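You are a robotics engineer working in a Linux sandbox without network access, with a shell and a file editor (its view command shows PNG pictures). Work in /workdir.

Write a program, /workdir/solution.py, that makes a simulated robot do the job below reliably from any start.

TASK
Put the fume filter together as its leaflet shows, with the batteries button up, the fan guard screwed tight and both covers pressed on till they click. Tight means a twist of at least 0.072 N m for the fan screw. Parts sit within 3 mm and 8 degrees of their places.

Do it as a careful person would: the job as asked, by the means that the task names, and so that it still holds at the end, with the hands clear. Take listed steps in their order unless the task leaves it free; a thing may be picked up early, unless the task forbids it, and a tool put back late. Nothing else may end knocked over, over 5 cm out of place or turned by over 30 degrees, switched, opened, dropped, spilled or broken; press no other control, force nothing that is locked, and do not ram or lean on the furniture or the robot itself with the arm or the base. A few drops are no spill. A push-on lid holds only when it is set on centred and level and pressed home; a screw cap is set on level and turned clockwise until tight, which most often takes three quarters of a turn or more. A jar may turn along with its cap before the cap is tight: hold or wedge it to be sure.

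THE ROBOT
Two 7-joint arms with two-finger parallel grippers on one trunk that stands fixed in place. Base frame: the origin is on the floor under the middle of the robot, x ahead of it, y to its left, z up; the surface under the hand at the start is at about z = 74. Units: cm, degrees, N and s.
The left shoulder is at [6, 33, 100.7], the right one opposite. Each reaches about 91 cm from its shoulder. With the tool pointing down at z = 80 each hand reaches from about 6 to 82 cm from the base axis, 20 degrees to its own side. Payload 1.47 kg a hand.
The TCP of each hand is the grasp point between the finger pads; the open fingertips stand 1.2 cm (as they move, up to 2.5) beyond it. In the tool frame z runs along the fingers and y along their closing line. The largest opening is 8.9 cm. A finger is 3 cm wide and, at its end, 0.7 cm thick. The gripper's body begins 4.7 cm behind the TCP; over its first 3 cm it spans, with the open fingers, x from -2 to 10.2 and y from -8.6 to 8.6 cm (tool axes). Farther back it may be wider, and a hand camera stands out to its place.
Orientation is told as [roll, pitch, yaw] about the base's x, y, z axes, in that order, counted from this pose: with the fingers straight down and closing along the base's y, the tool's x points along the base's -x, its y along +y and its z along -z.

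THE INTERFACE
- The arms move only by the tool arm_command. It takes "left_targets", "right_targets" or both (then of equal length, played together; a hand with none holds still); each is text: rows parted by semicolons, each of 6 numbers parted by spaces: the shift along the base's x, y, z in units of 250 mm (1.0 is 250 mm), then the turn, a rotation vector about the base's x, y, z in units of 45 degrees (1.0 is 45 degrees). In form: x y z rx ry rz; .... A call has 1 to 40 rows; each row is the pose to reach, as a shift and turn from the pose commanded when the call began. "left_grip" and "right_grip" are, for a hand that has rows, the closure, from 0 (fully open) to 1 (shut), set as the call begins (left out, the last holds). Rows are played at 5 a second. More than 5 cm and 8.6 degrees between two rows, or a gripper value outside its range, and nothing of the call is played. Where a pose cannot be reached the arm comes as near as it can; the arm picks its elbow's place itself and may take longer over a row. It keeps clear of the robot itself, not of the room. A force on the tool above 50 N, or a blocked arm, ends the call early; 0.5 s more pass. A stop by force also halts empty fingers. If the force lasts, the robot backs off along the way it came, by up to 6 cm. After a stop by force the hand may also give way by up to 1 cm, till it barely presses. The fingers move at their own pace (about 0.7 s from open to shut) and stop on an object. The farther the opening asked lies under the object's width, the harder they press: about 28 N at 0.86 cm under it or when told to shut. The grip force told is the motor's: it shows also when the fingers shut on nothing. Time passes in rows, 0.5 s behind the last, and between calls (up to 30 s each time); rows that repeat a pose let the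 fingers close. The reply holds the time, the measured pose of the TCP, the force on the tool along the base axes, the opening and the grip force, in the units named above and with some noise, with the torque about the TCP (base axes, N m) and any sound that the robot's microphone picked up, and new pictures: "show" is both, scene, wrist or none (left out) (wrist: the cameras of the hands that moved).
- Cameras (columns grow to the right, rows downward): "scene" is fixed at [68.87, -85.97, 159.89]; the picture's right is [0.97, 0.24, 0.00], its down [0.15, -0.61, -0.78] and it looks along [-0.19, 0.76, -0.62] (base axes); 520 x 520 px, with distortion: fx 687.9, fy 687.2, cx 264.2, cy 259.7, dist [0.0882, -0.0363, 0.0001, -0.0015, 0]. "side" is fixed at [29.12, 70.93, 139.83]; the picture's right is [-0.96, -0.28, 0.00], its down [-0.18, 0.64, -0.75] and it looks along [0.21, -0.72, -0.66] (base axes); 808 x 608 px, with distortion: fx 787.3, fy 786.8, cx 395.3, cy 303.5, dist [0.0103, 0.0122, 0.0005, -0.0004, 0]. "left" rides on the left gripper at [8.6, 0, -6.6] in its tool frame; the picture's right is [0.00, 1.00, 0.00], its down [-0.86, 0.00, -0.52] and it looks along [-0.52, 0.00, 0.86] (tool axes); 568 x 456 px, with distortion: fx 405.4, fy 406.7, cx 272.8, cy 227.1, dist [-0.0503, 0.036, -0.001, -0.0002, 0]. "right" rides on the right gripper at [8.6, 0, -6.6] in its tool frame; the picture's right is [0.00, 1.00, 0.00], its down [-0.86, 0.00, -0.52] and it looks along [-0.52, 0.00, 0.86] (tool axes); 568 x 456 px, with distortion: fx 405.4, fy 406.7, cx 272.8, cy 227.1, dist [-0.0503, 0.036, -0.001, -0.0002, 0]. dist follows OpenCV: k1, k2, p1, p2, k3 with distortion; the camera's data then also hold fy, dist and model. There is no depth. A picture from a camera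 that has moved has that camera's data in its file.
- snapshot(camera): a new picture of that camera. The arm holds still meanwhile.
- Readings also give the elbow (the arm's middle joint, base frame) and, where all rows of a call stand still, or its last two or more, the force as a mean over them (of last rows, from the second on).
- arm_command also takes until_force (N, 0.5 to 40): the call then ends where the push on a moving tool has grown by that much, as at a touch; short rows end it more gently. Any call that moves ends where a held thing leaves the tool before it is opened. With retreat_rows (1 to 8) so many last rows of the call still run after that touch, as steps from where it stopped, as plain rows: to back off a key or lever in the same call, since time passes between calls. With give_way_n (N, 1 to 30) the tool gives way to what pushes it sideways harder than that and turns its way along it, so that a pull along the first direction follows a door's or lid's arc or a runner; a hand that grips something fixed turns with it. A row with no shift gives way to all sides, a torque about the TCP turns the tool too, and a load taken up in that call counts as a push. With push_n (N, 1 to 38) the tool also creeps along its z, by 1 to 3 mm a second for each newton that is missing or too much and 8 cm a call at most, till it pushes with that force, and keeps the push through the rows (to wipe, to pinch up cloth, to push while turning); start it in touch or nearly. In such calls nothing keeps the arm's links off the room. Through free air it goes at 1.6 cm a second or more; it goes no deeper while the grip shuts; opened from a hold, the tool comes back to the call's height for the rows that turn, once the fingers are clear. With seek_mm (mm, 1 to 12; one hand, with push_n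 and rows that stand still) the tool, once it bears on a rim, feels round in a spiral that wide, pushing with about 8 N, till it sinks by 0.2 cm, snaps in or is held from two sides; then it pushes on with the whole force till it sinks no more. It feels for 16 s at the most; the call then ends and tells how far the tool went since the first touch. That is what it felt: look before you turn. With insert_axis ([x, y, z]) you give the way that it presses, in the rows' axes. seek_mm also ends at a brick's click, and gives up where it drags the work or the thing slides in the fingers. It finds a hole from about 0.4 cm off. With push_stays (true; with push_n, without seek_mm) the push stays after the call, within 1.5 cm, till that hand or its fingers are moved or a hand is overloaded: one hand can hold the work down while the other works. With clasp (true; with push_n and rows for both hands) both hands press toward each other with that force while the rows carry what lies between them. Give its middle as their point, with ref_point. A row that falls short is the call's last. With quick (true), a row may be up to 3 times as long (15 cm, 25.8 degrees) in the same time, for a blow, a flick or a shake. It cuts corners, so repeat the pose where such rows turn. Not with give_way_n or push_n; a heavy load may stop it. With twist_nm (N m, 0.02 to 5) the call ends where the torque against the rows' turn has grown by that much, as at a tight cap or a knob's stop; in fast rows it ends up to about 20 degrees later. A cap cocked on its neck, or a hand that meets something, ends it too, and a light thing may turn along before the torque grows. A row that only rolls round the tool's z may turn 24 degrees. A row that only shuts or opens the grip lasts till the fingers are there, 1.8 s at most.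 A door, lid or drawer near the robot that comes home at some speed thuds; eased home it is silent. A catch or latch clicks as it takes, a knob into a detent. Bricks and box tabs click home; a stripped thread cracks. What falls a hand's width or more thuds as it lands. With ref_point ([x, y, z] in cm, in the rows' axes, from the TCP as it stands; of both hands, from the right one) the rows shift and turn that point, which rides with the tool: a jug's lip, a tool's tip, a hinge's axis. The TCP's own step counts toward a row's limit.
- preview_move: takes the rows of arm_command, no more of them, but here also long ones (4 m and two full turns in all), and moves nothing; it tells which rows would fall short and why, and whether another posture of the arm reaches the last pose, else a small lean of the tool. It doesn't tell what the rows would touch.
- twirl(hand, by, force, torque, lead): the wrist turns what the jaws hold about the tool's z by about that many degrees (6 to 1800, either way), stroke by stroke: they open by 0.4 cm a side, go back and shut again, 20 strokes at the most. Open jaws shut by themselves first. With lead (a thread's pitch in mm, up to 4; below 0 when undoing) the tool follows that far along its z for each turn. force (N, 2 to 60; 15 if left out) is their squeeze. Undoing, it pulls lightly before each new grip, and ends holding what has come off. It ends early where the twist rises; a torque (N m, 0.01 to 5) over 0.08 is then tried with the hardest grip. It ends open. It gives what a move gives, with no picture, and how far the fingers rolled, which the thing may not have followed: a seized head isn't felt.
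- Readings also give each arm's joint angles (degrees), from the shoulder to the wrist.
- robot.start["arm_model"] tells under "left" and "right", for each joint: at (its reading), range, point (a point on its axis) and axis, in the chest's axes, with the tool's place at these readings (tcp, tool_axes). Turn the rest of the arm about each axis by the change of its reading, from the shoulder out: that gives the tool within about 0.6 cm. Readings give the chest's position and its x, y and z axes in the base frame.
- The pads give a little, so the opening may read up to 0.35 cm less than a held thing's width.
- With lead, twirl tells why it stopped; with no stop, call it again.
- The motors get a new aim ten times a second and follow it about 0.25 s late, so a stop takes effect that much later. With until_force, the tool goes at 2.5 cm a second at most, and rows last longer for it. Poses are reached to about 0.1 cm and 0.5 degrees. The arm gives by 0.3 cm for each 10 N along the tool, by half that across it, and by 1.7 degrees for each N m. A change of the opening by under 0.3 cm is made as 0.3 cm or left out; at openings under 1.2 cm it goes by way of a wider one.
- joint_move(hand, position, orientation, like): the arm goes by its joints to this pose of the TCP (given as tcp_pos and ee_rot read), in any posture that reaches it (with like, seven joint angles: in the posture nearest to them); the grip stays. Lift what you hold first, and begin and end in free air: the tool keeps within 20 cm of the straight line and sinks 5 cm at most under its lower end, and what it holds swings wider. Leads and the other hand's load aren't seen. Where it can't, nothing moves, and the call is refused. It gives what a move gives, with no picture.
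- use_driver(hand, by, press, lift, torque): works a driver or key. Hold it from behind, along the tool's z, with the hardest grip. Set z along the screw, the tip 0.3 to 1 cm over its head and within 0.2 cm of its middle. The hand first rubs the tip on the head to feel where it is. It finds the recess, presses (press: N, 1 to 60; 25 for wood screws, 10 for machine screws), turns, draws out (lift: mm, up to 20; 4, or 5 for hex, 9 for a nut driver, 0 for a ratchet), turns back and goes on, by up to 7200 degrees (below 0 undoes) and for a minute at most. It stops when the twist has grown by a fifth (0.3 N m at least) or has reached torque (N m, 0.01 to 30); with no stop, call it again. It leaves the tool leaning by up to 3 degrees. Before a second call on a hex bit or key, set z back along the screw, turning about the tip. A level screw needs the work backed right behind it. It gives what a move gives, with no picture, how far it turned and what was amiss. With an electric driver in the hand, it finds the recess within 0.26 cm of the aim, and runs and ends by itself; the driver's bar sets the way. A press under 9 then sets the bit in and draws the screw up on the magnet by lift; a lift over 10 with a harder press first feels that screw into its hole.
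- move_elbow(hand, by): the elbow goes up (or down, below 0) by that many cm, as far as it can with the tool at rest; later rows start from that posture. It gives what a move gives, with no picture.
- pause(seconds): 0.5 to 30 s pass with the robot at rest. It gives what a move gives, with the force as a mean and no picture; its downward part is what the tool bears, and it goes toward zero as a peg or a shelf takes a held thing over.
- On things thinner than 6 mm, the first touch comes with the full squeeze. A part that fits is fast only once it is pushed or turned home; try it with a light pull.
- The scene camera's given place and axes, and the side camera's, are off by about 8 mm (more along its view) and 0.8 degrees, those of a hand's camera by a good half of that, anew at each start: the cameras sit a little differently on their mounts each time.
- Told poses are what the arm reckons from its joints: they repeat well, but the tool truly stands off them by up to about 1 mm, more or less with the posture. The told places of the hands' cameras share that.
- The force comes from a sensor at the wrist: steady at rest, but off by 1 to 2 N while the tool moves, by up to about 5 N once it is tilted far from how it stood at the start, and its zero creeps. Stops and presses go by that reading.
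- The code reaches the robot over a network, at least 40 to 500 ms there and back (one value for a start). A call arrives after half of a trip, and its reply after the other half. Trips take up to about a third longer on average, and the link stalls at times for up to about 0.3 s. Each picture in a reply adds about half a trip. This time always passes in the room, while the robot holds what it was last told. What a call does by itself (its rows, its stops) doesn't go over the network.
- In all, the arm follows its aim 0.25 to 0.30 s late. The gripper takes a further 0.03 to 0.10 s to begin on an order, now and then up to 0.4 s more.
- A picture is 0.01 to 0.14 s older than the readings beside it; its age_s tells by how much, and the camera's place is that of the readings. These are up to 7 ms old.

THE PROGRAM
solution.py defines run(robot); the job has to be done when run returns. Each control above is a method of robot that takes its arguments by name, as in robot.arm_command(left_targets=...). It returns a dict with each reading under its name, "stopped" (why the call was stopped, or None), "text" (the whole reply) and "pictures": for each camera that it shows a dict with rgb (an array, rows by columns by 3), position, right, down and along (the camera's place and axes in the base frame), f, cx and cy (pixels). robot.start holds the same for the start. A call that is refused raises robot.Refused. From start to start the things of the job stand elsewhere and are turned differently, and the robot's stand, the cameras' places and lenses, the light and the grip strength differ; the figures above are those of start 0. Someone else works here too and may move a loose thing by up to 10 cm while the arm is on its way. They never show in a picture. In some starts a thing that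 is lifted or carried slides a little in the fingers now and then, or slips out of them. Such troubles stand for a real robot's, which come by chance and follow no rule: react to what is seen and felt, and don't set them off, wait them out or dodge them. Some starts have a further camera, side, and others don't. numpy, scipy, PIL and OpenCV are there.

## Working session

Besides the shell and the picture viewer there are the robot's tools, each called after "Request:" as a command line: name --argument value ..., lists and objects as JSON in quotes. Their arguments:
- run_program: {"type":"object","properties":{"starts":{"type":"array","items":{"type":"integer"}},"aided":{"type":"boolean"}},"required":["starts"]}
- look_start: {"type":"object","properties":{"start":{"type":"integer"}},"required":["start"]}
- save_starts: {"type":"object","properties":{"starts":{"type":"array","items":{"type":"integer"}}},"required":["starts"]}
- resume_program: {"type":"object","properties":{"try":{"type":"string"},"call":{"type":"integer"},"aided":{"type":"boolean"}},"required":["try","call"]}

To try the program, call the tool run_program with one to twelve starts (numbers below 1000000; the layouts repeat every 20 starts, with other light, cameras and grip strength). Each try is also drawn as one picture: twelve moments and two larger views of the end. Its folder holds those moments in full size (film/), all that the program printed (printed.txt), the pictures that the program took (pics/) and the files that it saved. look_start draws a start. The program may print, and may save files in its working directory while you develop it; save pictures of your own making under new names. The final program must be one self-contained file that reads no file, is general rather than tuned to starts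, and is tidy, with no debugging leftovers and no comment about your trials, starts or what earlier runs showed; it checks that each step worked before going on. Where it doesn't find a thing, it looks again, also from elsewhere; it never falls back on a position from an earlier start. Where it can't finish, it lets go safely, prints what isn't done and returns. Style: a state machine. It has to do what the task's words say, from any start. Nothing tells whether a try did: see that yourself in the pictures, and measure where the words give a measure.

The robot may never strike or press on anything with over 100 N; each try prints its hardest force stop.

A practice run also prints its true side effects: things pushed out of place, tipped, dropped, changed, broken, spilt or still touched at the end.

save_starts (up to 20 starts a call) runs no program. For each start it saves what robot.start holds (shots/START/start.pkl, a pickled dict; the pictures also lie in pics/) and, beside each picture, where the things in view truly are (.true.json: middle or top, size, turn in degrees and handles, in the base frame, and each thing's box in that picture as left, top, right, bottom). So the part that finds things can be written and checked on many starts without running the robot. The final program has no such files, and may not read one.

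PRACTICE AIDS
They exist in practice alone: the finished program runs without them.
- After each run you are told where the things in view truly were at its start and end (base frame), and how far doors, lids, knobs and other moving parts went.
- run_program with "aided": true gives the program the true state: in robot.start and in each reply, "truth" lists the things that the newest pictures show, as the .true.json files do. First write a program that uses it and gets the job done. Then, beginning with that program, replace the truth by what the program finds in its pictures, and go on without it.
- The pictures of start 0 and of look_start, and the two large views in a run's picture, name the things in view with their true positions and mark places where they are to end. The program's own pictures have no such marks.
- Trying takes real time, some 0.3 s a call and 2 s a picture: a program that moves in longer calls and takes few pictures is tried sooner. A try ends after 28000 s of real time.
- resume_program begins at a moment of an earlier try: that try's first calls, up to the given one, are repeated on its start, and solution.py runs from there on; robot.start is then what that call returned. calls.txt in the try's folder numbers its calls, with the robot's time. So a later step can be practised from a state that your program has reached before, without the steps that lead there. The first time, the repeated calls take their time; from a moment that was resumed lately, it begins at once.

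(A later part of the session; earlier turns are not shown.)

```bash
cd /workdir && echo "=== 35"; grep -v "^  #" runs/032_start35/log.txt | sed -n '/^plan fan guard/,$p' | grep -v "^== RECOVER\|^at take\|^== TAKE\|^== PLAN\|^== CHECK" | head -40 | cut -c1-170;  echo "=== 30"; grep -v "^  #" runs/032_start30/log.txt | sed -n '/^plan fan guard/,$p' | grep -v "^== RECOVER\|^at take\|^== TAKE\|^== PLAN\|^== CHECK" | head -60 | cut -c1-170; grep -n "above 50\|force on the tool r\|too hard\|overl" runs/032_start30/log.txt | cut -c1-250
```

```text
=== 35
plan fan guard right FIT tilt 0 w 5.6 7.4 cost 2.24 [ 30.43  -1.91  -3.15  -0.06  -0.06 -27.69] [ 5.5  -0.    1.28  0.    0.    0.  ]
sight [-0.03  0.01 -0.02 -0.   -0.01  0.04] 0.98
sight [-0.02  0.02 -0.02  0.01  0.01 -0.03] 0.92
== FIT @224 fan guard setbacks=0 cpu=42 wall=425
hold fan guard [-0.12 -0.    0.06  0.05  0.01 -0.04] 0.76 0.55 632
housing [-0.   -0.02  0.    0.   -0.   -0.11] 0.63 198
aimed [ 0.1  -0.02  0.92 -0.2  -0.13 -0.38]
lowered [ 0.01 -0.03  0.51 -0.2  -0.03 -0.38]
sought [ 0.27  0.1   0.32  0.   -0.03  0.22] 
lowered [ 0.23 -0.09  0.25 -0.5  -0.03 -0.78]
housing [ 0.1 -0.  -0.   0.   0.   0. ] 0.68 322
seated? [ 0.03  0.14  0.18 -4.58  0.11 -0.37] 0.73
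plan screw left SET_DOWN tilt 84 w 0.9 5.0 cost 5.36 [  -2.35    7.54   -3.25  107.21   23.13 -119.01] [  6.   -12.    -3.24  43.66  75.62 -48.49]
sight [-0.03  0.03  0.    0.    0.    0.  ] 1.02
sight [ 0.02  0.06  0.    0.    0.   -3.  ] 0.91
== SET_DOWN @255 screw setbacks=0 cpu=46 wall=544
hold screw [ 0.08  0.01  0.01  0.   -0.   -0.  ] 0.2 0.2 120
lowered [-0.02  0.03  0.08  0.09  0.06  0.37]
inspect screw (array([  6.32, -12.19,  -3.22,  45.28,  74.88, -50.36]), np.float64(0.82))
plan screw left FIT tilt 28 w 0.9 2.7 cost 1.55 [  6.32 -12.19  -3.22  45.28  74.88 -50.36] [  5.5   2.7   2.3  -0.   -0.  -30. ]
sight [-0.02 -0.14 -0.   -0.   -0.   -4.  ] 0.77
sight [ 0.01  0.11 -0.    0.   -0.    3.75] 0.88
== FIT @288 screw setbacks=0.5 cpu=49 wall=611
hold screw [-0.02 -0.01 -0.04  0.   -0.   -0.  ] 0.64 0.64 100
housing [-0.04  0.   -0.   -0.    0.    0.01] 0.4 543
guard [ 0.38  0.13  0.01 -0.05  0.09  4.67] 0.45 262
TROUBLE the guard is not seen in its seat
== SET_DOWN @293 screw setbacks=1.5 cpu=51 wall=626
hold screw [-0.02 -0.   -0.03  0.   -0.01 -0.  ] 0.61 0.61 100
lowered [ 0.    0.02  0.04  0.17 -0.15 -0.03]
inspect screw (array([  5.9 , -11.93,  -3.22,  21.95,  81.86, -24.48]), np.float64(0.82))
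== REVIEW @317 screw setbacks=2.0 cpu=53 wall=672
housing [-0.03  0.06  0.   -0.    0.    0.92] 0.45 2533
seated? [-0.    0.2   0.31 -4.68 -0.3  -0.49] 0.69
housing [-0.05 -0.02  0.   -0.    0.    0.05] 0.53 1992
seated? [ 0.04  0.12  0.32 -2.82  2.24  0.4 ] 0.18
== SURVEY @326 fan setbacks=2.0 cpu=56 wall=689
housing [ 0.    0.01 -0.   -0.    0.    0.1 ] 0.67 2594
found fan [  7.66  11.4   -0.95 -68.34  69.1   70.96] 0.34
inspect fan (array([ 5.97,  1.53,  1.09, -0.09,  0.03, 92.17]), np.float64(0.15))
=== 30
plan fan guard right FIT tilt 0 w 5.6 7.4 cost 1.67 [32.92 -1.3  -3.14 -0.05 -0.02 73.5 ] [5.5  0.   1.28 0.   0.   0.  ]
sight [ 0.16  0.03 -0.02  0.01 -0.    0.32] 0.91
sight [-0.01 -0.04  0.   -0.01  0.    0.08] 0.9
== FIT @241 fan guard setbacks=0 cpu=36 wall=427
hold fan guard [ 0.04  0.    0.04 -0.06  0.11  0.05] 0.81 0.8 632
housing [-0.    0.04 -0.    0.   -0.   -0.17] 0.66 209
aimed [-0.08 -0.    0.81 -0.23 -0.09 -0.08]
lowered [-0.05  0.02  0.02  0.07 -0.39  0.12]
housing [-0.02  0.01 -0.   -0.    0.    0.03] 0.75 352
seated? [ 0.06 -0.07 -0.   -0.33 -0.05  0.03] 0.74
plan screw right SET_DOWN tilt 84 w 0.9 2.7 cost 1.55 [ 13.62  10.09  -3.23 -22.7   81.74  25.14] [  0.   -12.    -3.24  64.84  64.84 -72.01]
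sight [0.06 0.1  0.   0.   0.   0.  ] 0.76
sight [-0.02 -0.01 -0.    0.   -0.   -2.  ] 0.92
== SET_DOWN @266 screw setbacks=0 cpu=42 wall=486
hold screw [ 0.01  0.02  0.   -0.    0.01  0.03] 0.59 0.59 120
lowered [-0.03  0.04  0.01  0.05  0.02  0.01]
inspect screw (array([  0.02, -12.02,  -3.23,  67.19,  63.27, -74.58]), np.float64(0.79))
plan screw right FIT tilt 28 w 0.9 2.7 cost 1.26 [  0.02 -12.02  -3.23  67.19  63.27 -74.58] [  5.5   2.7   2.3  -0.    0.  -90. ]
sight [ 0.03 -0.    0.    0.    0.    0.  ] 0.9
sight [-0.06  0.   -0.    0.    0.    2.75] 0.88
== FIT @301 screw setbacks=0.5 cpu=45 wall=566
hold screw [ 0.03  0.    0.06 -0.    0.    0.  ] 0.86 0.86 100
housing [ 0.01 -0.04  0.    0.   -0.   -0.86] 0.64 476
guard [ 0.04 -0.03 -0.    0.    0.02  0.75] 0.88 132
aimed [ 0.06 -0.04  0.94  0.11 -0.08 -0.17]
lowered [ 0.05  0.    0.09  0.12  0.02 -0.07]
lowered [-0.   -0.01  0.05  0.12  0.02 -0.07]
housing [-0.03 -0.23  0.   -0.    0.    1.14] 0.42 682
guard [ 0.73  0.34 -0.02 -0.05  0.03 -0.78] 0.17 331
TROUBLE the part is not seen in its seat
== LOCATE @315 screw setbacks=1.5 cpu=46 wall=613
housing [-0.02 -0.2  -0.   -0.    0.    1.02] 0.44 3009
guard [-0.42  0.31  0.03  0.05 -0.    0.45] 0.17 344
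guard [ 0.37  0.12 -0.    0.01  0.05  0.22] 0.22 324
guard [-0.3   0.14 -0.    0.   -0.01  0.01] 0.17 342
guard [0.48 1.32 0.01 0.01 0.   0.84] 0.24 340
inspect screw (array([  9.69,   1.07,   1.16, -81.59, 115.43,  32.22]), np.float64(0.43))
inspect screw (array([  9.7 ,   1.19,   1.1 ,  43.87,  44.94, -80.42]), np.float64(0.58))
== REVIEW @343 screw setbacks=1.5 cpu=110 wall=761
housing [-0.01 -0.2  -0.   -0.    0.    0.95] 0.42 3031
seated? [ 0.04  0.09  0.53  1.14  0.43 -0.75] 0.11
housing [-0.01 -0.2  -0.   -0.    0.    0.98] 0.5 2492
seated? [ 0.04 -0.03  0.23  0.86  1.49 -1.02] 0.13
== SURVEY @352 fan setbacks=1.5 cpu=113 wall=795
housing [-0.   -0.02 -0.   -0.    0.    0.12] 0.7 2526
found fan [ -5.46   9.73  -0.62  -2.63  74.71 161.13] 0.4
inspect fan (array([ -9.94,  11.71,  -0.86, -70.22,  69.69,  68.57]), np.float64(0.18))
found fan [-17.34  10.1   -1.33 -39.89  42.04  85.66] 0.35
inspect fan (array([-14.49,  11.76,  -0.82, -72.26,  69.54,  67.14]), np.float64(0.16))
found fan [ 5.07 -1.76  1.1  -0.03 -0.05 10.72] 0.34
inspect fan (array([   5.02,   -1.82,    1.12,    0.08,   -0.05, -170.18]), np.float64(0.3))
found fan guard [ 8.49  1.27  1.22 -1.93 21.   72.66] 0.65
inspect fan guard (array([ 8.48,  1.29,  1.23, -2.18, 21.27, 72.82]), np.float64(0.63))
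found screw [ -3.59   3.22   1.02  11.69  49.4  -24.87] 0.39
inspect screw (array([  14.41,   13.88,   -3.17,   27.1 ,   12.37, -128.32]), np.float64(0.73))
inspect screw (array([ 9.34,  3.91, -1.42, -3.03, 12.72, 26.26]), np.float64(0.14))
found screw [ 15.05  13.67  -3.15 -88.96 109.06  36.77] 0.6
inspect screw (array([  9.76,   2.25,  -1.96, -24.89,  40.19,  59.93]), np.float64(0.29))
found screw [  -6.33    3.21    0.8    81.58   17.75 -135.23] 0.59
inspect screw (array([  15.13,   13.96,   -3.38,   52.14,   12.63, -144.62]), np.float64(0.84))
```

```bash
cd /workdir; ls; wc -l src/*.py; ls runs | tail -20; ls tmp; df -h . | tail -1
```

```text
bak
pics
runs
shots
solution.py
src
start0
tmp
   155 src/a_geometry.py
   102 src/b_robot_model.py
   357 src/c_vision.py
   214 src/d_things.py
   115 src/e_calibration.py
   420 src/f_search.py
   281 src/g_planning.py
   263 src/h_arm.py
    13 src/head.py
   499 src/i_job.py
  2419 total
024_start42
024_start53
025_start36
026_start36
027_start36
028_start25
029_start25
030_start25
031_start22
031_start23
031_start26
031_start27
032_start28
032_start29
032_start30
032_start31
032_start32
032_start35
032_start37
032_start38
_all.py
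base.py
build.py
cal.pkl
cal2.pkl
cal8.pkl
cam.py
collect.py
crop.py
d1.py
d2.py
d3.py
d4.py
dev.py
dls.py
e1.py
ed.py
exp1.py
fing.py
fit_housing.py
g3.pkl
h1.pkl
h2.pkl
insp.py
kin.py
lg.sh
lib.py
m.png
mont.py
o.png
o1.png
o2.png
opt.py
ov.py
pnp.py
rp.py
run1.py
run2.py
run3.py
slides.py
sol_a.py
survey_run.py
t1.py
t_b1.py
t_b2.py
t_blk.py
t_cal.py
t_col.py
t_creep.py
t_d1.py
t_d2.py
t_d3.py
t_f4.py
t_f5.py
t_f6.py
t_fing.py
t_fing2.py
t_fing3.py
t_g.py
t_g1.py
t_g2.py
t_g3.py
t_h1.py
t_h2.py
t_h3.py
t_h4.py
t_hole.py
t_i1.py
t_i2.py
t_i3.py
t_i4.py
t_lay.py
t_m1.py
t_m2.py
t_m3.py
t_m4.py
t_p.py
t_plan.py
t_plan2.py
t_plan3.py
t_post.py
t_s1.py
t_s2.py
t_s3.py
t_s4.py
t_s5.py
t_scr.py
t_spot.py
t_v.py
t_v2.py
t_v3.py
world_0.pkl
world_1.pkl
world_12.pkl
world_13.pkl
world_14.pkl
world_15.pkl
world_16.pkl
world_17.pkl
world_18.pkl
world_19.pkl
world_2.pkl
world_3.pkl
world_4.pkl
world_5.pkl
world_6.pkl
world_7.pkl
world_8.pkl
world_9.pkl
x_cover.py
x_probe.py
/dev/vda        252G  2.4G   79G   3% /
```

```bash
cd /workdir; cat src/head.py src/a_geometry.py src/b_robot_model.py
```

```text
import contextlib
import copy
import enum
import functools
import itertools
import math
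from dataclasses import dataclass, field, replace

import cv2
import numpy as np
from scipy import ndimage
from scipy.spatial.transform import Rotation

# --------------------------------------------------------------------------- geometry
# A pose is a 4 x 4 matrix. Lengths are in cm, angles in degrees.

X, Y, Z = np.eye(3)


def unit(v):
    v = np.asarray(v, float)
    return v / np.maximum(np.linalg.norm(v, axis=-1, keepdims=True), 1e-12)


def shift(x=0.0, y=0.0, z=0.0):
    pose = np.eye(4)
    pose[:3, 3] = x, y, z
    return pose


def turn(axis, degrees):
    pose = np.eye(4)
    pose[:3, :3] = cv2.Rodrigues(unit(axis) * math.radians(degrees))[0]
    return pose


def nudge(step):
    """The pose of six numbers: a shift and a rotation vector."""
    pose = shift(*step[:3])
    pose[:3, :3] = cv2.Rodrigues(np.radians(step[3:]))[0]
    return pose


def rotation_vector(matrix):
    return Rotation.from_matrix(matrix[:3, :3]).as_rotvec(degrees=True)


def inverse(pose):
    back = np.eye(4)
    back[:3, :3] = pose[:3, :3].T
    back[:3, 3] = -pose[:3, :3].T @ pose[:3, 3]
    return back


def place(pose, points):
    return np.asarray(points, float) @ pose[:3, :3].T + pose[:3, 3]


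def placed_at(pose, point):
    """The same orientation at another point."""
    moved = pose.copy()
    moved[:3, 3] = point
    return moved


def raised(pose, height):
    return shift(z=height) @ pose


def frame(z_axis, y_hint, origin=(0, 0, 0)):
    z_axis = unit(z_axis)
    x_axis = unit(np.cross(y_hint, z_axis))
    pose = shift(*origin)
    pose[:3, :3] = np.column_stack([x_axis, np.cross(z_axis, x_axis), z_axis])
    return pose


def angle_between(a, b):
    return math.degrees(math.acos(np.clip(np.dot(unit(a), unit(b)), -1.0, 1.0)))


def distance(pose_a, pose_b):
    return float(np.linalg.norm(pose_a[:3, 3] - pose_b[:3, 3]))


def swivel(pose_a, pose_b):
    """The angle between the orientations of two poses."""
    return math.degrees(math.acos(np.clip(((pose_a[:3, :3] * pose_b[:3, :3]).sum() - 1) / 2, -1, 1)))


def compass(count):
    """Level unit vectors, evenly spread."""
    angles = np.linspace(0, 2 * np.pi, count, endpoint=False)
    return np.c_[np.cos(angles), np.sin(angles), np.zeros(count)]


DOWN = turn(Y, 180)  # the tool at roll, pitch and yaw zero
CUBE = np.array(list(itertools.product((-1.0, 1.0), repeat=3)))


class Boxes:
    """Oriented boxes: middles (n, 3), axes (n, 3, 3) as columns, half sizes (n, 3)."""

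    def __init__(self, middles=(), axes=(), halves=()):
        self.middles = np.reshape(middles, (-1, 3)).astype(float)
        self.axes = np.reshape(axes, (-1, 3, 3)).astype(float)
        self.halves = np.reshape(halves, (-1, 3)).astype(float)

    @classmethod
    def spanning(cls, *spans):
        """Boxes along the axes, each given as (x0, x1, y0, y1, z0, z1)."""
        ends = np.reshape(spans, (-1, 3, 2))
        return cls(ends.mean(2), [np.eye(3)] * len(ends), np.abs(np.diff(ends)) / 2)

    @classmethod
    def bar(cls, start, end, half_width, half_depth, side=X):
        """A box from one point to another, half_depth thick toward side."""
        axes = frame(np.subtract(end, start), side)[:3, :3]
        length = np.linalg.norm(np.subtract(end, start))
        return cls(np.add(start, end) / 2, axes, (half_width, half_depth, length / 2))

    @classmethod
    def rod(cls, radius, low, high):
        """A six-sided prism round the z axis."""
        slab = cls.spanning((-radius, radius, -0.5 * radius, 0.5 * radius, low, high))
        return slab + slab.at(turn(Z, 60)) + slab.at(turn(Z, 120))

    def __add__(self, other):
        return Boxes(np.r_[self.middles, other.middles], np.r_[self.axes, other.axes],
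                     np.r_[self.halves, other.halves])

    def at(self, pose):
        return Boxes(place(pose, self.middles), pose[:3, :3] @ self.axes, self.halves)

    def grown(self, margin):
        return Boxes(self.middles, self.axes, self.halves + margin)

    def corners(self):
        return self.middles[:, None] + (CUBE * self.halves[:, None]) @ self.axes.swapaxes(1, 2)

    def gap(self, other, far=3.0):
        """The least distance to the other boxes, up to far; below zero where they overlap."""
        apart = other.middles[None] - self.middles[:, None]
        spans = [np.abs(b.axes) @ b.halves[..., None] for b in (self, other)]
        near = (np.abs(apart) < spans[0][:, None, :, 0] + spans[1][None, :, :, 0] + far).all(2)
        mine, theirs = np.nonzero(near)
        if not len(mine):
            return far
        a, b = self.axes[mine].swapaxes(1, 2), other.axes[theirs].swapaxes(1, 2)
        crossed = unit(np.cross(a[:, :, None], b[:, None]).reshape(-1, 9, 3) + 1e-9)
        tests = np.concatenate([a, b, crossed], 1)
        gaps = (np.abs(tests @ apart[mine, theirs][..., None])
                - np.abs(tests @ self.axes[mine]) @ self.halves[mine][..., None]
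                - np.abs(tests @ other.axes[theirs]) @ other.halves[theirs][..., None])
        return min(far, float(gaps.max(1).min()))

    def hide(self, eye, points):
        """Which points lie behind or in one of the boxes, as seen from eye."""
        if not len(self.middles) or not len(points):
            return np.zeros(len(points), bool)
        origin = (eye - self.middles)[:, None] @ self.axes
        ray = (points - eye)[None] @ self.axes
        ray = np.where(np.abs(ray) < 1e-9, 1e-9, ray)
        one, two = (-self.halves[:, None] - origin) / ray, (self.halves[:, None] - origin) / ray
        enter, leave = np.minimum(one, two).max(2), np.maximum(one, two).min(2)
        return ((enter < leave) & (enter < 1) & (leave > 0)).any(0)


# --------------------------------------------------------------------------- the robot's shape

HANDS = ("right", "left")
SIDE = {"right": -1.0, "left": 1.0}
OPEN = 8.89
LENS = frame((-0.5158, 0, 0.8567), (-0.8567, 0, -0.5158), (8.6, 0, -6.6))  # camera in the tool
UPPER_ARM, FOREARM, WRIST_OFFSET, WRIST_TO_TCP = (5.25, 29.3), (-7.75, 34.25), 7.6, 24.7
JOINT_RANGE = np.array([[-170, 170], [-110, 112], [-170, 170], [32, 170],
                        [-170, 170], [14, 165], [-168, 168]])
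ARM_BASES = Boxes.spanning((-2, 14, 25, 41, 60, 108), (-2, 14, -41, -25, 60, 108), (-12, 14, -45, 45, 0, 75))


def fingertip(width):
    """How far the fingertips stand beyond the TCP at an opening."""
    return math.sqrt(5.5 ** 2 - (width / 2 - 0.9) ** 2) - 3.0


@functools.lru_cache(maxsize=256)
def finger_boxes(width):
    tip, inner = fingertip(width), width / 2
    boxes = Boxes()
    for side in (-1, 1):
        boxes += Boxes.spanning(
            (-1.55, 1.55, side * inner, side * (inner + 0.72), tip - 1.2, tip),
            (-1.6, 1.6, side * inner, side * (inner + 1.35), tip - 4.4, tip - 1.2))
    return boxes


@functools.lru_cache(maxsize=256)
def hand_boxes(width):
    """The fingers' links, the gripper's body and the camera, in the tool frame."""
    tip, inner = fingertip(width), width / 2
    boxes = Boxes()
    for side in (-1, 1):
        boxes += Boxes.bar((0, side * (inner + 0.7), tip - 3.9),
                           (0, side * (inner + 3.0), tip - 6.6), 1.0, 1.6)
    return (boxes + Boxes.bar((3, 0, -12.8), (8.5, 0, -8.8), 0.7, 0.7, Y)
            + Boxes.spanning((-2.6, 2.6, -5.4, 5.4, -7.7, -4.7), (-3.8, 3.8, -5.4, 5.4, -19, -7.7),
                             (-6.1, -3.0, -2.5, 2.5, -12.3, -7.8))
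            + Boxes.spanning((-1.5, 1.5, -1.3, 1.3, -3.0, 0.0)).at(LENS))


def posture(hand, tool):
    """Joint angles with the elbow up and the arm's joints in the room; None out of reach."""
    mirror = np.diag([1.0, -SIDE[hand], 1.0, 1.0])
    tool = mirror @ tool @ mirror
    shoulder, way = np.array([6.0, -33.0, 100.7]), tool[:3, 2]
    flange = tool[:3, 3] - WRIST_TO_TCP * way - shoulder
    upper, fore = math.hypot(*UPPER_ARM), math.hypot(*FOREARM)
    forearm = unit([flange[0], flange[1], -0.3 * np.linalg.norm(flange)])
    for _ in range(12):
        wrist = flange - WRIST_OFFSET * unit(forearm - forearm @ way * way)
        span = min(np.linalg.norm(wrist), upper + fore - 1e-6)
        bend = math.acos(max(-1.0, (span ** 2 - upper ** 2 - fore ** 2) / (2 * upper * fore)))
        swing = math.atan2(wrist[1], wrist[0])
        lean = (math.atan2(math.hypot(*wrist[:2]), wrist[2])
                - math.atan2(fore * math.sin(bend), upper + fore * math.cos(bend)))
        pitch = lean + bend - math.atan2(*FOREARM)
        out = np.array([math.cos(swing), math.sin(swing), 0.0])
        forearm = unit(0.4 * forearm + math.sin(pitch) * out + math.cos(pitch) * Z)
    swing, pitch, lift = np.degrees([swing, pitch, lean - math.atan2(*UPPER_ARM)])
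    rest = (turn(Y, -pitch) @ turn(Z, -swing) @ tool @ turn(Z, 180))[:3, :3]
    angles = np.r_[swing, lift, 0.0, pitch - lift, np.degrees(
        [math.atan2(rest[1, 2], rest[0, 2]), math.acos(min(1.0, rest[2, 2])),
         math.atan2(rest[2, 1], -rest[2, 0])])]
    if (angles < JOINT_RANGE[:, 0]).any() or (angles > JOINT_RANGE[:, 1]).any():
        return None
    elbow = upper * (math.sin(lean) * out + math.cos(lean) * Z)
    return angles, place(mirror, shoulder + np.array([elbow, wrist, flange]))


def arm_boxes(joints, tool):
    """Forearm and wrist, from the elbow, the wrist's middle and the last joint."""
    elbow, wrist, flange = joints
    across = np.cross(flange - wrist, tool[:3, 2])
    return (Boxes.bar(elbow, wrist, 5.5, 5.5, across)
            + Boxes.bar(wrist - 4.5 * unit(flange - wrist), flange, 4.8, 7.0, across)
            + Boxes.bar(flange - 4 * tool[:3, 2], flange + 7 * tool[:3, 2], 4.2, 4.2, across))


def forward(hand, angles):
    """The tool's pose and the arm's joints, as posture gives them, at these joint angles."""
    mirror = np.diag([1.0, -SIDE[hand], 1.0, 1.0])
    elbow = (shift(6, -33, 100.7) @ turn(Z, angles[0]) @ turn(Y, angles[1]) @ turn(Z, angles[2])
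             @ shift(UPPER_ARM[0], 0, UPPER_ARM[1]) @ turn(Y, angles[3]))
    wrist = elbow @ shift(FOREARM[0], 0, FOREARM[1]) @ turn(Z, angles[4]) @ turn(Y, angles[5])
    flange = wrist @ shift(x=-WRIST_OFFSET)
    tool = flange @ turn(Z, angles[6] + 180) @ shift(z=WRIST_TO_TCP)
    return mirror @ tool @ mirror, place(mirror, [p[:3, 3] for p in (elbow, wrist, flange)])


def facing(hand, yaw, pitch=0.0):
    """The tool pointing down, turned inward by yaw; at a pitch of 31 its camera looks down."""
    return turn(Z, SIDE[hand] * yaw) @ turn(Y, pitch) @ DOWN


def aimed_at(attitude, point, away):
    """The tool's pose, in this attitude, whose camera sees a point from so far away."""
    camera = placed_at(attitude, (0, 0, 0)) @ LENS
    return placed_at(attitude, point - away * camera[:3, 2] - camera[:3, 3])
```

```bash
cd /workdir; cat src/c_vision.py
```

```text
# --------------------------------------------------------------------------- pictures and edges

@dataclass
class Mount:
    """How a hand's camera, fingers and base stand off their told poses, and the camera's cast."""
    camera: np.ndarray = field(default_factory=lambda: np.eye(4))
    tool: np.ndarray = field(default_factory=lambda: np.eye(4))
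    base: np.ndarray = field(default_factory=lambda: np.eye(4))
    white: np.ndarray = field(default_factory=lambda: np.zeros(2))


def ramp(values, none, full):
    return np.clip((values - none) / (full - none), 0, 1)


class View:
    """One picture of a hand camera, with where it was taken."""

    def __init__(self, picture, width, mount):
        self.width, self.mount, self.shades = width, mount, None
        self.rgb = picture["rgb"].astype(np.float32)
        self.soft = cv2.GaussianBlur(self.rgb, (0, 0), 1.0)
        self.told = frame(picture["along"], picture["down"], picture["position"])
        self.focal = np.array([picture["f"], picture.get("fy", picture["f"])])
        self.centre = np.array([picture["cx"], picture["cy"]])
        self.dist = np.array(picture.get("dist", np.zeros(5)), float)
        self.size = np.array(self.rgb.shape[1::-1])

    @property
    def pose(self):
        return self.mount.base @ self.told @ self.mount.camera

    @property
    def tool(self):
        return self.mount.base @ self.told @ inverse(LENS) @ self.mount.tool

    @property
    def eye(self):
        return self.pose[:3, 3]

    def project(self, points, camera=None):
        local = place(inverse(self.pose if camera is None else camera), points)
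        flat = np.clip(local[..., :2] / np.maximum(local[..., 2:], 0.5), -1.5, 1.5)
        x, y = flat[..., 0], flat[..., 1]
        k1, k2, p1, p2, k3 = self.dist
        r2 = x * x + y * y
        radial = 1 + r2 * (k1 + r2 * (k2 + r2 * k3))
        bent = np.stack([x * radial + 2 * p1 * x * y + p2 * (r2 + 2 * x * x),
                         y * radial + 2 * p2 * x * y + p1 * (r2 + 2 * y * y)], -1)
        return bent * self.focal + self.centre

    def rays(self, pixels):
        matrix = np.array([[self.focal[0], 0, self.centre[0]],
                           [0, self.focal[1], self.centre[1]], [0, 0, 1]])
        flat = cv2.undistortPoints(np.reshape(pixels, (-1, 1, 2)).astype(float), matrix, self.dist)
        return unit(np.c_[flat[:, 0], np.ones(len(flat))]) @ self.pose[:3, :3].T

    def on_level(self, pixels, height):
        """Where the pixels' rays meet a level plane."""
        rays = self.rays(pixels)
        return self.eye + rays * (height - self.eye[2]) / np.minimum(rays[:, 2:], -0.05)

    def sample(self, pixels, image=None):
        pixels = pixels.astype(np.float32)
        return cv2.remap(self.rgb if image is None else image, pixels[..., 0], pixels[..., 1],
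                         cv2.INTER_LINEAR, borderMode=cv2.BORDER_REPLICATE)

    def inside(self, pixels, border=4):
        return ((pixels > border) & (pixels < self.size - 1 - border)).all(-1)

    def fingers(self, margin=0.2):
        width = round(self.width + 0.2, 2)  # their inner faces are known better than the rest
        inner, tip = width / 2, fingertip(width)
        links = Boxes.spanning(*((-1.6, 1.6, side * inner, side * (inner + 2), tip - 6, tip - 3.5)
                                 for side in (-1, 1)))
        return (finger_boxes(width) + links).grown(margin).at(self.tool)

    def as_from(self, other):
        """This picture as if it were taken from another's place: true for what the hand holds."""
        twin = copy.copy(self)
        twin.told = other.told
        return twin

    def outline(self, boxes):
        """A mask of the pixels that the boxes cover."""
        mask = np.zeros(self.rgb.shape[:2], np.uint8)
        for corners in self.project(boxes.corners()):
            cv2.fillConvexPoly(mask, cv2.convexHull(np.round(corners).astype(np.int32)), 1)
        return mask

    def free(self):
        """A mask of the pixels that the hand's own fingers leave free."""
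        return 1 - self.outline(self.fingers())

    @property
    def tint(self):
        """How much greener and how much bluer than red each pixel is."""
        logs = np.log(self.soft + 4)
        return logs[..., 1:] - logs[..., :1]

    def slopes(self):
        """For each of eight directions, how clearly the picture changes along it, from -1 to 1."""
        logs = np.log(self.soft + 20)
        across, down = (cv2.Sobel(logs, -1, dx, 1 - dx, scale=0.125) for dx in (1, 0))
        steep = np.array([np.sqrt(((x * across + y * down) ** 2).mean(2))
                          for x, y, _ in compass(16)[:8].astype(np.float32)])
        steep *= (steep / (steep.max(0) + 1e-6)) ** 6
        clear = np.array([cv2.GaussianBlur(layer / (layer + 0.02), (0, 0), 1.2) for layer in steep])
        return (clear - 0.6 * clear.mean(0)).astype(np.float16)

    def ground(self):
        """The rays of every fourth pixel, as a picture."""
        columns, rows = np.meshgrid(*(np.arange(1.5, end, 4) for end in self.size))
        return self.rays(np.stack([columns, rows], -1)).reshape(*rows.shape, 3)

    def covered(self, boxes):
        """A coarse mask of the pixels that boxes cover, however far these reach out of the picture."""
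        hidden = boxes.hide(self.eye, self.eye + 200 * self.ground.reshape(-1, 3))
        return cv2.resize(hidden.reshape(self.ground.shape[:2]).astype(np.float32), self.size) > 0.5


class Edges:
    """Points on edges: each with the edge's way, the normals of the two faces that meet
    there, and the way to its darker side (zero where either side may be darker).
    Between the facets of a round wall an edge shows only as part of the outline.
    The core is a part of the body that may hide some of its own edges."""

    def __init__(self, rows=(), core=None):
        self.rows, self.core = np.reshape(rows, (-1, 5, 3)).astype(float), core
        self.points, self.ways, self.first, self.second, self.dark = self.rows.swapaxes(0, 1)

    def __add__(self, other):
        return Edges(np.r_[self.rows, other.rows], self.core or other.core)

    def at(self, pose):
        rows = self.rows @ pose[:3, :3].T
        rows[:, 0] += pose[:3, 3]
        return Edges(rows, self.core and self.core.at(pose))

    def facing(self, eye):
        """Which of the edges the body itself leaves in sight."""
        sight = unit(eye - self.points)
        first, second = (self.first * sight).sum(1), (self.second * sight).sum(1)
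        bend = 1 - (self.first * self.second).sum(1)
        shown = np.where((bend > 1e-6) & (bend < 0.2), first * second < 0, np.maximum(first, second) > 0.08)
        shown &= np.abs((self.ways * sight).sum(1)) < 0.97
        if self.core:
            shown[shown] = ~self.core.hide(eye, self.points[shown])
        return shown

    @classmethod
    def line(cls, start, end, first, second, dark=(0, 0, 0), spacing=0.25):
        way = np.subtract(end, start)
        length = np.linalg.norm(way)
        inset = min(0.15 / length, 0.3)
        steps = np.linspace(inset, 1 - inset, max(2, round(length / spacing)))
        return cls([(start + step * way, way / length, first, second, dark) for step in steps])

    @classmethod
    def ring(cls, middle, radius, dark=0.0, normal=Z, rim=False):
        """A level circle; dark is 1 where its inside is darker, -1 where its outside is."""
        return cls([(middle + radius * out, np.cross(Z, out), normal, out if rim else normal,
                     -dark * out) for out in compass(max(14, round(radius * 25)))])

    @classmethod
    def wall(cls, radius, low, high, dark=0.0, spacing=0.25):
        """A round wall about the z axis, dark as for a ring."""
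        outs, edges = compass(36), cls()
        for one, two in zip(outs, np.roll(outs, 1, 0)):
            out = unit(one + two)
            edges += cls.line(radius * out + low * Z, radius * out + high * Z, one, two,
                              -dark * out, spacing)
        return edges

    @classmethod
    def cylinder(cls, radius, low, high, spacing=0.25):
        return (cls.wall(radius, low, high, spacing=spacing) + cls.ring(high * Z, radius, rim=True)
                + cls.ring(low * Z, radius, normal=-Z, rim=True))

    @classmethod
    def skin(cls, loops, borders):
        """A smooth body through loops of points, which run anticlockwise and from below.
        borders gives the darker side for the loops at which its colour changes."""
        along, upward = np.roll(loops, -1, 1) - loops, np.diff(loops, axis=0)
        faces, none = unit(np.cross(along[:-1] + along[1:], upward)), np.zeros_like(upward)
        middles, along = loops + along / 2, unit(along)
        hoops = np.stack([middles[1:-1], along[1:-1], faces[1:], faces[:-1], none[1:]], 2)
        edges = (cls(np.stack([loops[:-1] + upward / 2, unit(upward), faces, np.roll(faces, 1, 1), none], 2))
                 + cls(hoops[(faces[1:] * faces[:-1]).sum(2) < 0.9995]))
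        for k, dark in borders.items():
            edges += cls(np.stack([middles[k], along[k], faces[k], faces[k], dark * upward[k]], 1))
        return edges

    @classmethod
    def rectangle(cls, middle, length, width, dark=0.0, normal=Z):
        """A level rectangle, dark as for a ring."""
        edges = cls()
        for out, along, reach, half in ((X, Y, length / 2, width / 2), (Y, X, width / 2, length / 2)):
            for side in (-1, 1):
                centre = middle + side * reach * out
                edges += cls.line(centre - half * along, centre + half * along,
                                  normal, normal, -dark * side * out)
        return edges

    @classmethod
    def box(cls, size):
        half, edges = np.diag(size) / 2, cls()
        for axis in range(3):
            for one, two in itertools.product((-1, 1), repeat=2):
                a, b = one * half[axis - 1], two * half[axis - 2]
                edges += cls.line(a + b - half[axis], a + b + half[axis], unit(a), unit(b))
        return edges


def box_skin(size, spacing=0.55):
    """Patches of a box's surface: their middles, and normals as long as their areas."""
    patches = []
    for axis, side in itertools.product(range(3), (-1, 1)):
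        counts = [1 if k == axis else max(2, round(size[k] / spacing)) for k in range(3)]
        steps = [[side / 2] if k == axis else (np.arange(n) + 0.5) / n - 0.5 for k, n in enumerate(counts)]
        normal = side * np.eye(3)[axis] * np.prod(size) / size[axis] / np.prod(counts)
        patches += [(np.multiply(step, size), normal) for step in itertools.product(*steps)]
    return np.array(patches)


def round_skin(radius, low, high, spacing=0.45, ends=True):
    """Patches of a cylinder about the z axis, as box_skin gives them."""
    count, outs = max(2, round((high - low) / spacing)), compass(12)
    patches = [(radius * out + z * Z, out * math.pi * radius * (high - low) / (6 * count))
               for z in low + (np.arange(count) + 0.5) * (high - low) / count for out in outs]
    return np.array(patches + [(0.7 * radius * out + z * Z, side * Z * math.pi * radius ** 2 / 6)
                               for z, side in ((low, -1), (high, 1)) for out in outs[::2] if ends])


@dataclass
class Marks:
    """Edge points of a model and where they were found in one view."""
    view: View
    points: np.ndarray
    pixels: np.ndarray
    normals: np.ndarray
    weights: np.ndarray

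    def errors(self, pose, camera=None):
        """How far the model's points lie off the edges found, in pixels."""
        off = self.view.project(place(pose, self.points), camera) - self.pixels
        return (off * self.normals).sum(1)


def edge_strength(slope, darker):
    """The strength of colour slopes; zero where they darken toward the wrong side."""
    return np.sqrt((slope ** 2).mean(-1)) * (slope.sum(-1) * darker[:, None] <= 0)


def best_slide(view, pixels, normals, darker, slide):
    """The shift of up to slide pixels that lays the whole model best on the picture's edges."""
    steps = np.linspace(-slide, slide, 2 * math.ceil(slide / 1.5) + 1)
    shifts = np.stack(np.meshgrid(steps, steps), -1).reshape(-1, 2)
    some = slice(None, None, 1 + len(pixels) // 160)
    spots, normals = pixels[some, None] + shifts, normals[some, None]
    slope = (view.sample(spots + 1.2 * normals, view.soft)
             - view.sample(spots - 1.2 * normals, view.soft)) / 2.4
    strength = edge_strength(slope, darker[some])
    merit = (strength / (strength + 3)).mean(0) * (1 - 0.04 * (shifts ** 2).sum(1) / slide ** 2)
    return shifts[merit.argmax()]


def find_marks(view, edges, pose, reach, screens, slide=0):
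    """Looks across each visible edge of a model, up to reach pixels, for the picture's edge."""
    seen = edges.at(pose)
    pixels = view.project(seen.points)
    keep = seen.facing(view.eye) & view.inside(pixels)
    keep[keep] = ~screens.hide(view.eye, seen.points[keep])
    if not keep.any():
        return Marks(view, np.zeros((0, 3)), np.zeros((0, 2)), np.zeros((0, 2)), np.zeros(0))
    points, pixels = seen.points[keep], pixels[keep]
    ways = unit(view.project(points + 0.01 * seen.ways[keep]) - pixels)
    normals = ways[:, ::-1] * (1, -1)
    darker = np.sign(((view.project(points + 0.01 * seen.dark[keep]) - pixels) * normals).sum(1))
    if slide:
        pixels = pixels + best_slide(view, pixels, normals, darker, slide)
    steps = np.arange(-reach - 3, reach + 3.01, 0.5)
    across = pixels[:, None] + steps[None, :, None] * normals[:, None]
    profile = sum(view.sample(across + beside * ways[:, None]) for beside in (-2, -0.7, 0.7, 2)) / 4
    strength = edge_strength(2 * ndimage.gaussian_filter1d(profile, 1.6, axis=1, order=1), darker)
    peaks = (strength >= np.roll(strength, 1, 1)) & (strength > np.roll(strength, -1, 1))
    merit = np.sqrt(strength) * np.exp(-0.8 * (steps / reach) ** 2) * peaks * (np.abs(steps) <= reach)
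    best, each = np.clip(merit.argmax(1), 1, len(steps) - 2), np.arange(len(points))
    before, top, after = (strength[each, best + k] for k in (-1, 0, 1))
    offset = steps[best] + 0.25 * np.clip((after - before) / (2 * top - before - after + 1e-6), -1, 1)
    weights = np.clip((top - 0.6) / 2.5, 0, 1) * (merit[each, best] > 0)
    return Marks(view, edges.points[keep], pixels + offset[:, None] * normals, normals, weights)


def robust_solve(errors_of, weights, spreads, scale, prior=None, rounds=3):
    """Gauss-Newton for small steps that make the errors (pixels) least, with outliers
    beyond about scale left out. Each step is drawn to -prior as if known to its spread."""
    spreads = np.asarray(spreads, float)
    prior = np.zeros(len(spreads)) if prior is None else prior
    errors = errors_of(np.zeros(len(spreads)))
    slopes = np.column_stack([(errors_of(1e-3 * way) - errors) / 1e-3 for way in np.eye(len(spreads))])
    step = np.zeros(len(spreads))
    for _ in range(rounds):
        trust = weights / (1 + ((errors + slopes @ step) / scale) ** 2) ** 2
        step = np.linalg.solve(slopes.T * trust @ slopes + np.diag(spreads ** -2.0),
                               -slopes.T * trust @ errors - prior / spreads ** 2)
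    return step


FAR = ((5, 25), (4, 8), (3, 0), (3, 0), (2, 0), (2, 0))  # rounds of a fit: reach and slide
WIDE = ((10, 12), (8, 0), (6, 0), (5, 0), (4, 0), (3, 0))
NEAR = ((4, 7), (4, 0), (3, 0), (2, 0), (2, 0))


@dataclass
class Fit:
    pose: np.ndarray
    marks: list

    @property
    def count(self):
        return sum(len(marks.points) for marks in self.marks)

    def support(self, tolerance):
        """How many of the model's points have an edge within so many pixels."""
        return sum(marks.weights @ (np.abs(marks.errors(self.pose)) < tolerance) for marks in self.marks)

    @property
    def share(self):
        """The share of the model's visible edges that the pictures bear out."""
        return self.support(0.9) / max(self.count, 12)


def fit_pose(views, edges, guess, spreads, rounds, screens=Boxes(), pivot=None):
    """Moves a model from a guess till its edges lie on the pictures'. The guess is good to its
    spreads along and about the axes of pivot: by default the base's axes at the model's middle."""
    pivot = shift(*guess[:3, 3]) if pivot is None else pivot
    local, step = inverse(pivot) @ guess, np.zeros(6)
    for reach, slide in rounds:
        marks = [find_marks(view, edges, pivot @ nudge(step) @ local, reach, screens + view.fingers(), slide)
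                 for view in views]
        step = step + robust_solve(
            lambda more: np.concatenate([m.errors(pivot @ nudge(step + more) @ local) for m in marks]),
            np.concatenate([m.weights for m in marks]), spreads, 30 if slide else reach / 2.5, step)
    return Fit(pivot @ nudge(step) @ local, marks)


def refit(views, edges, guess, spreads, screens):
    """The best fit near a guess or farther along the bench, where the views bear that out better."""
    best = fit_pose(views, edges, guess, spreads, NEAR, screens)
    fits = [fit_pose(views, edges, best.pose @ shift(along), spreads, NEAR[1:], screens)
            for along in (-0.3, 0.3, -0.6, 0.6)]
    fits.append(fit_pose(views, edges, guess, np.multiply(spreads, (5, 5, 1, 1, 1, 4)), FAR, screens))
    return max([best] + fits, key=lambda fit: fit.share - 0.04 * min(2.0, distance(fit.pose, guess)))
```

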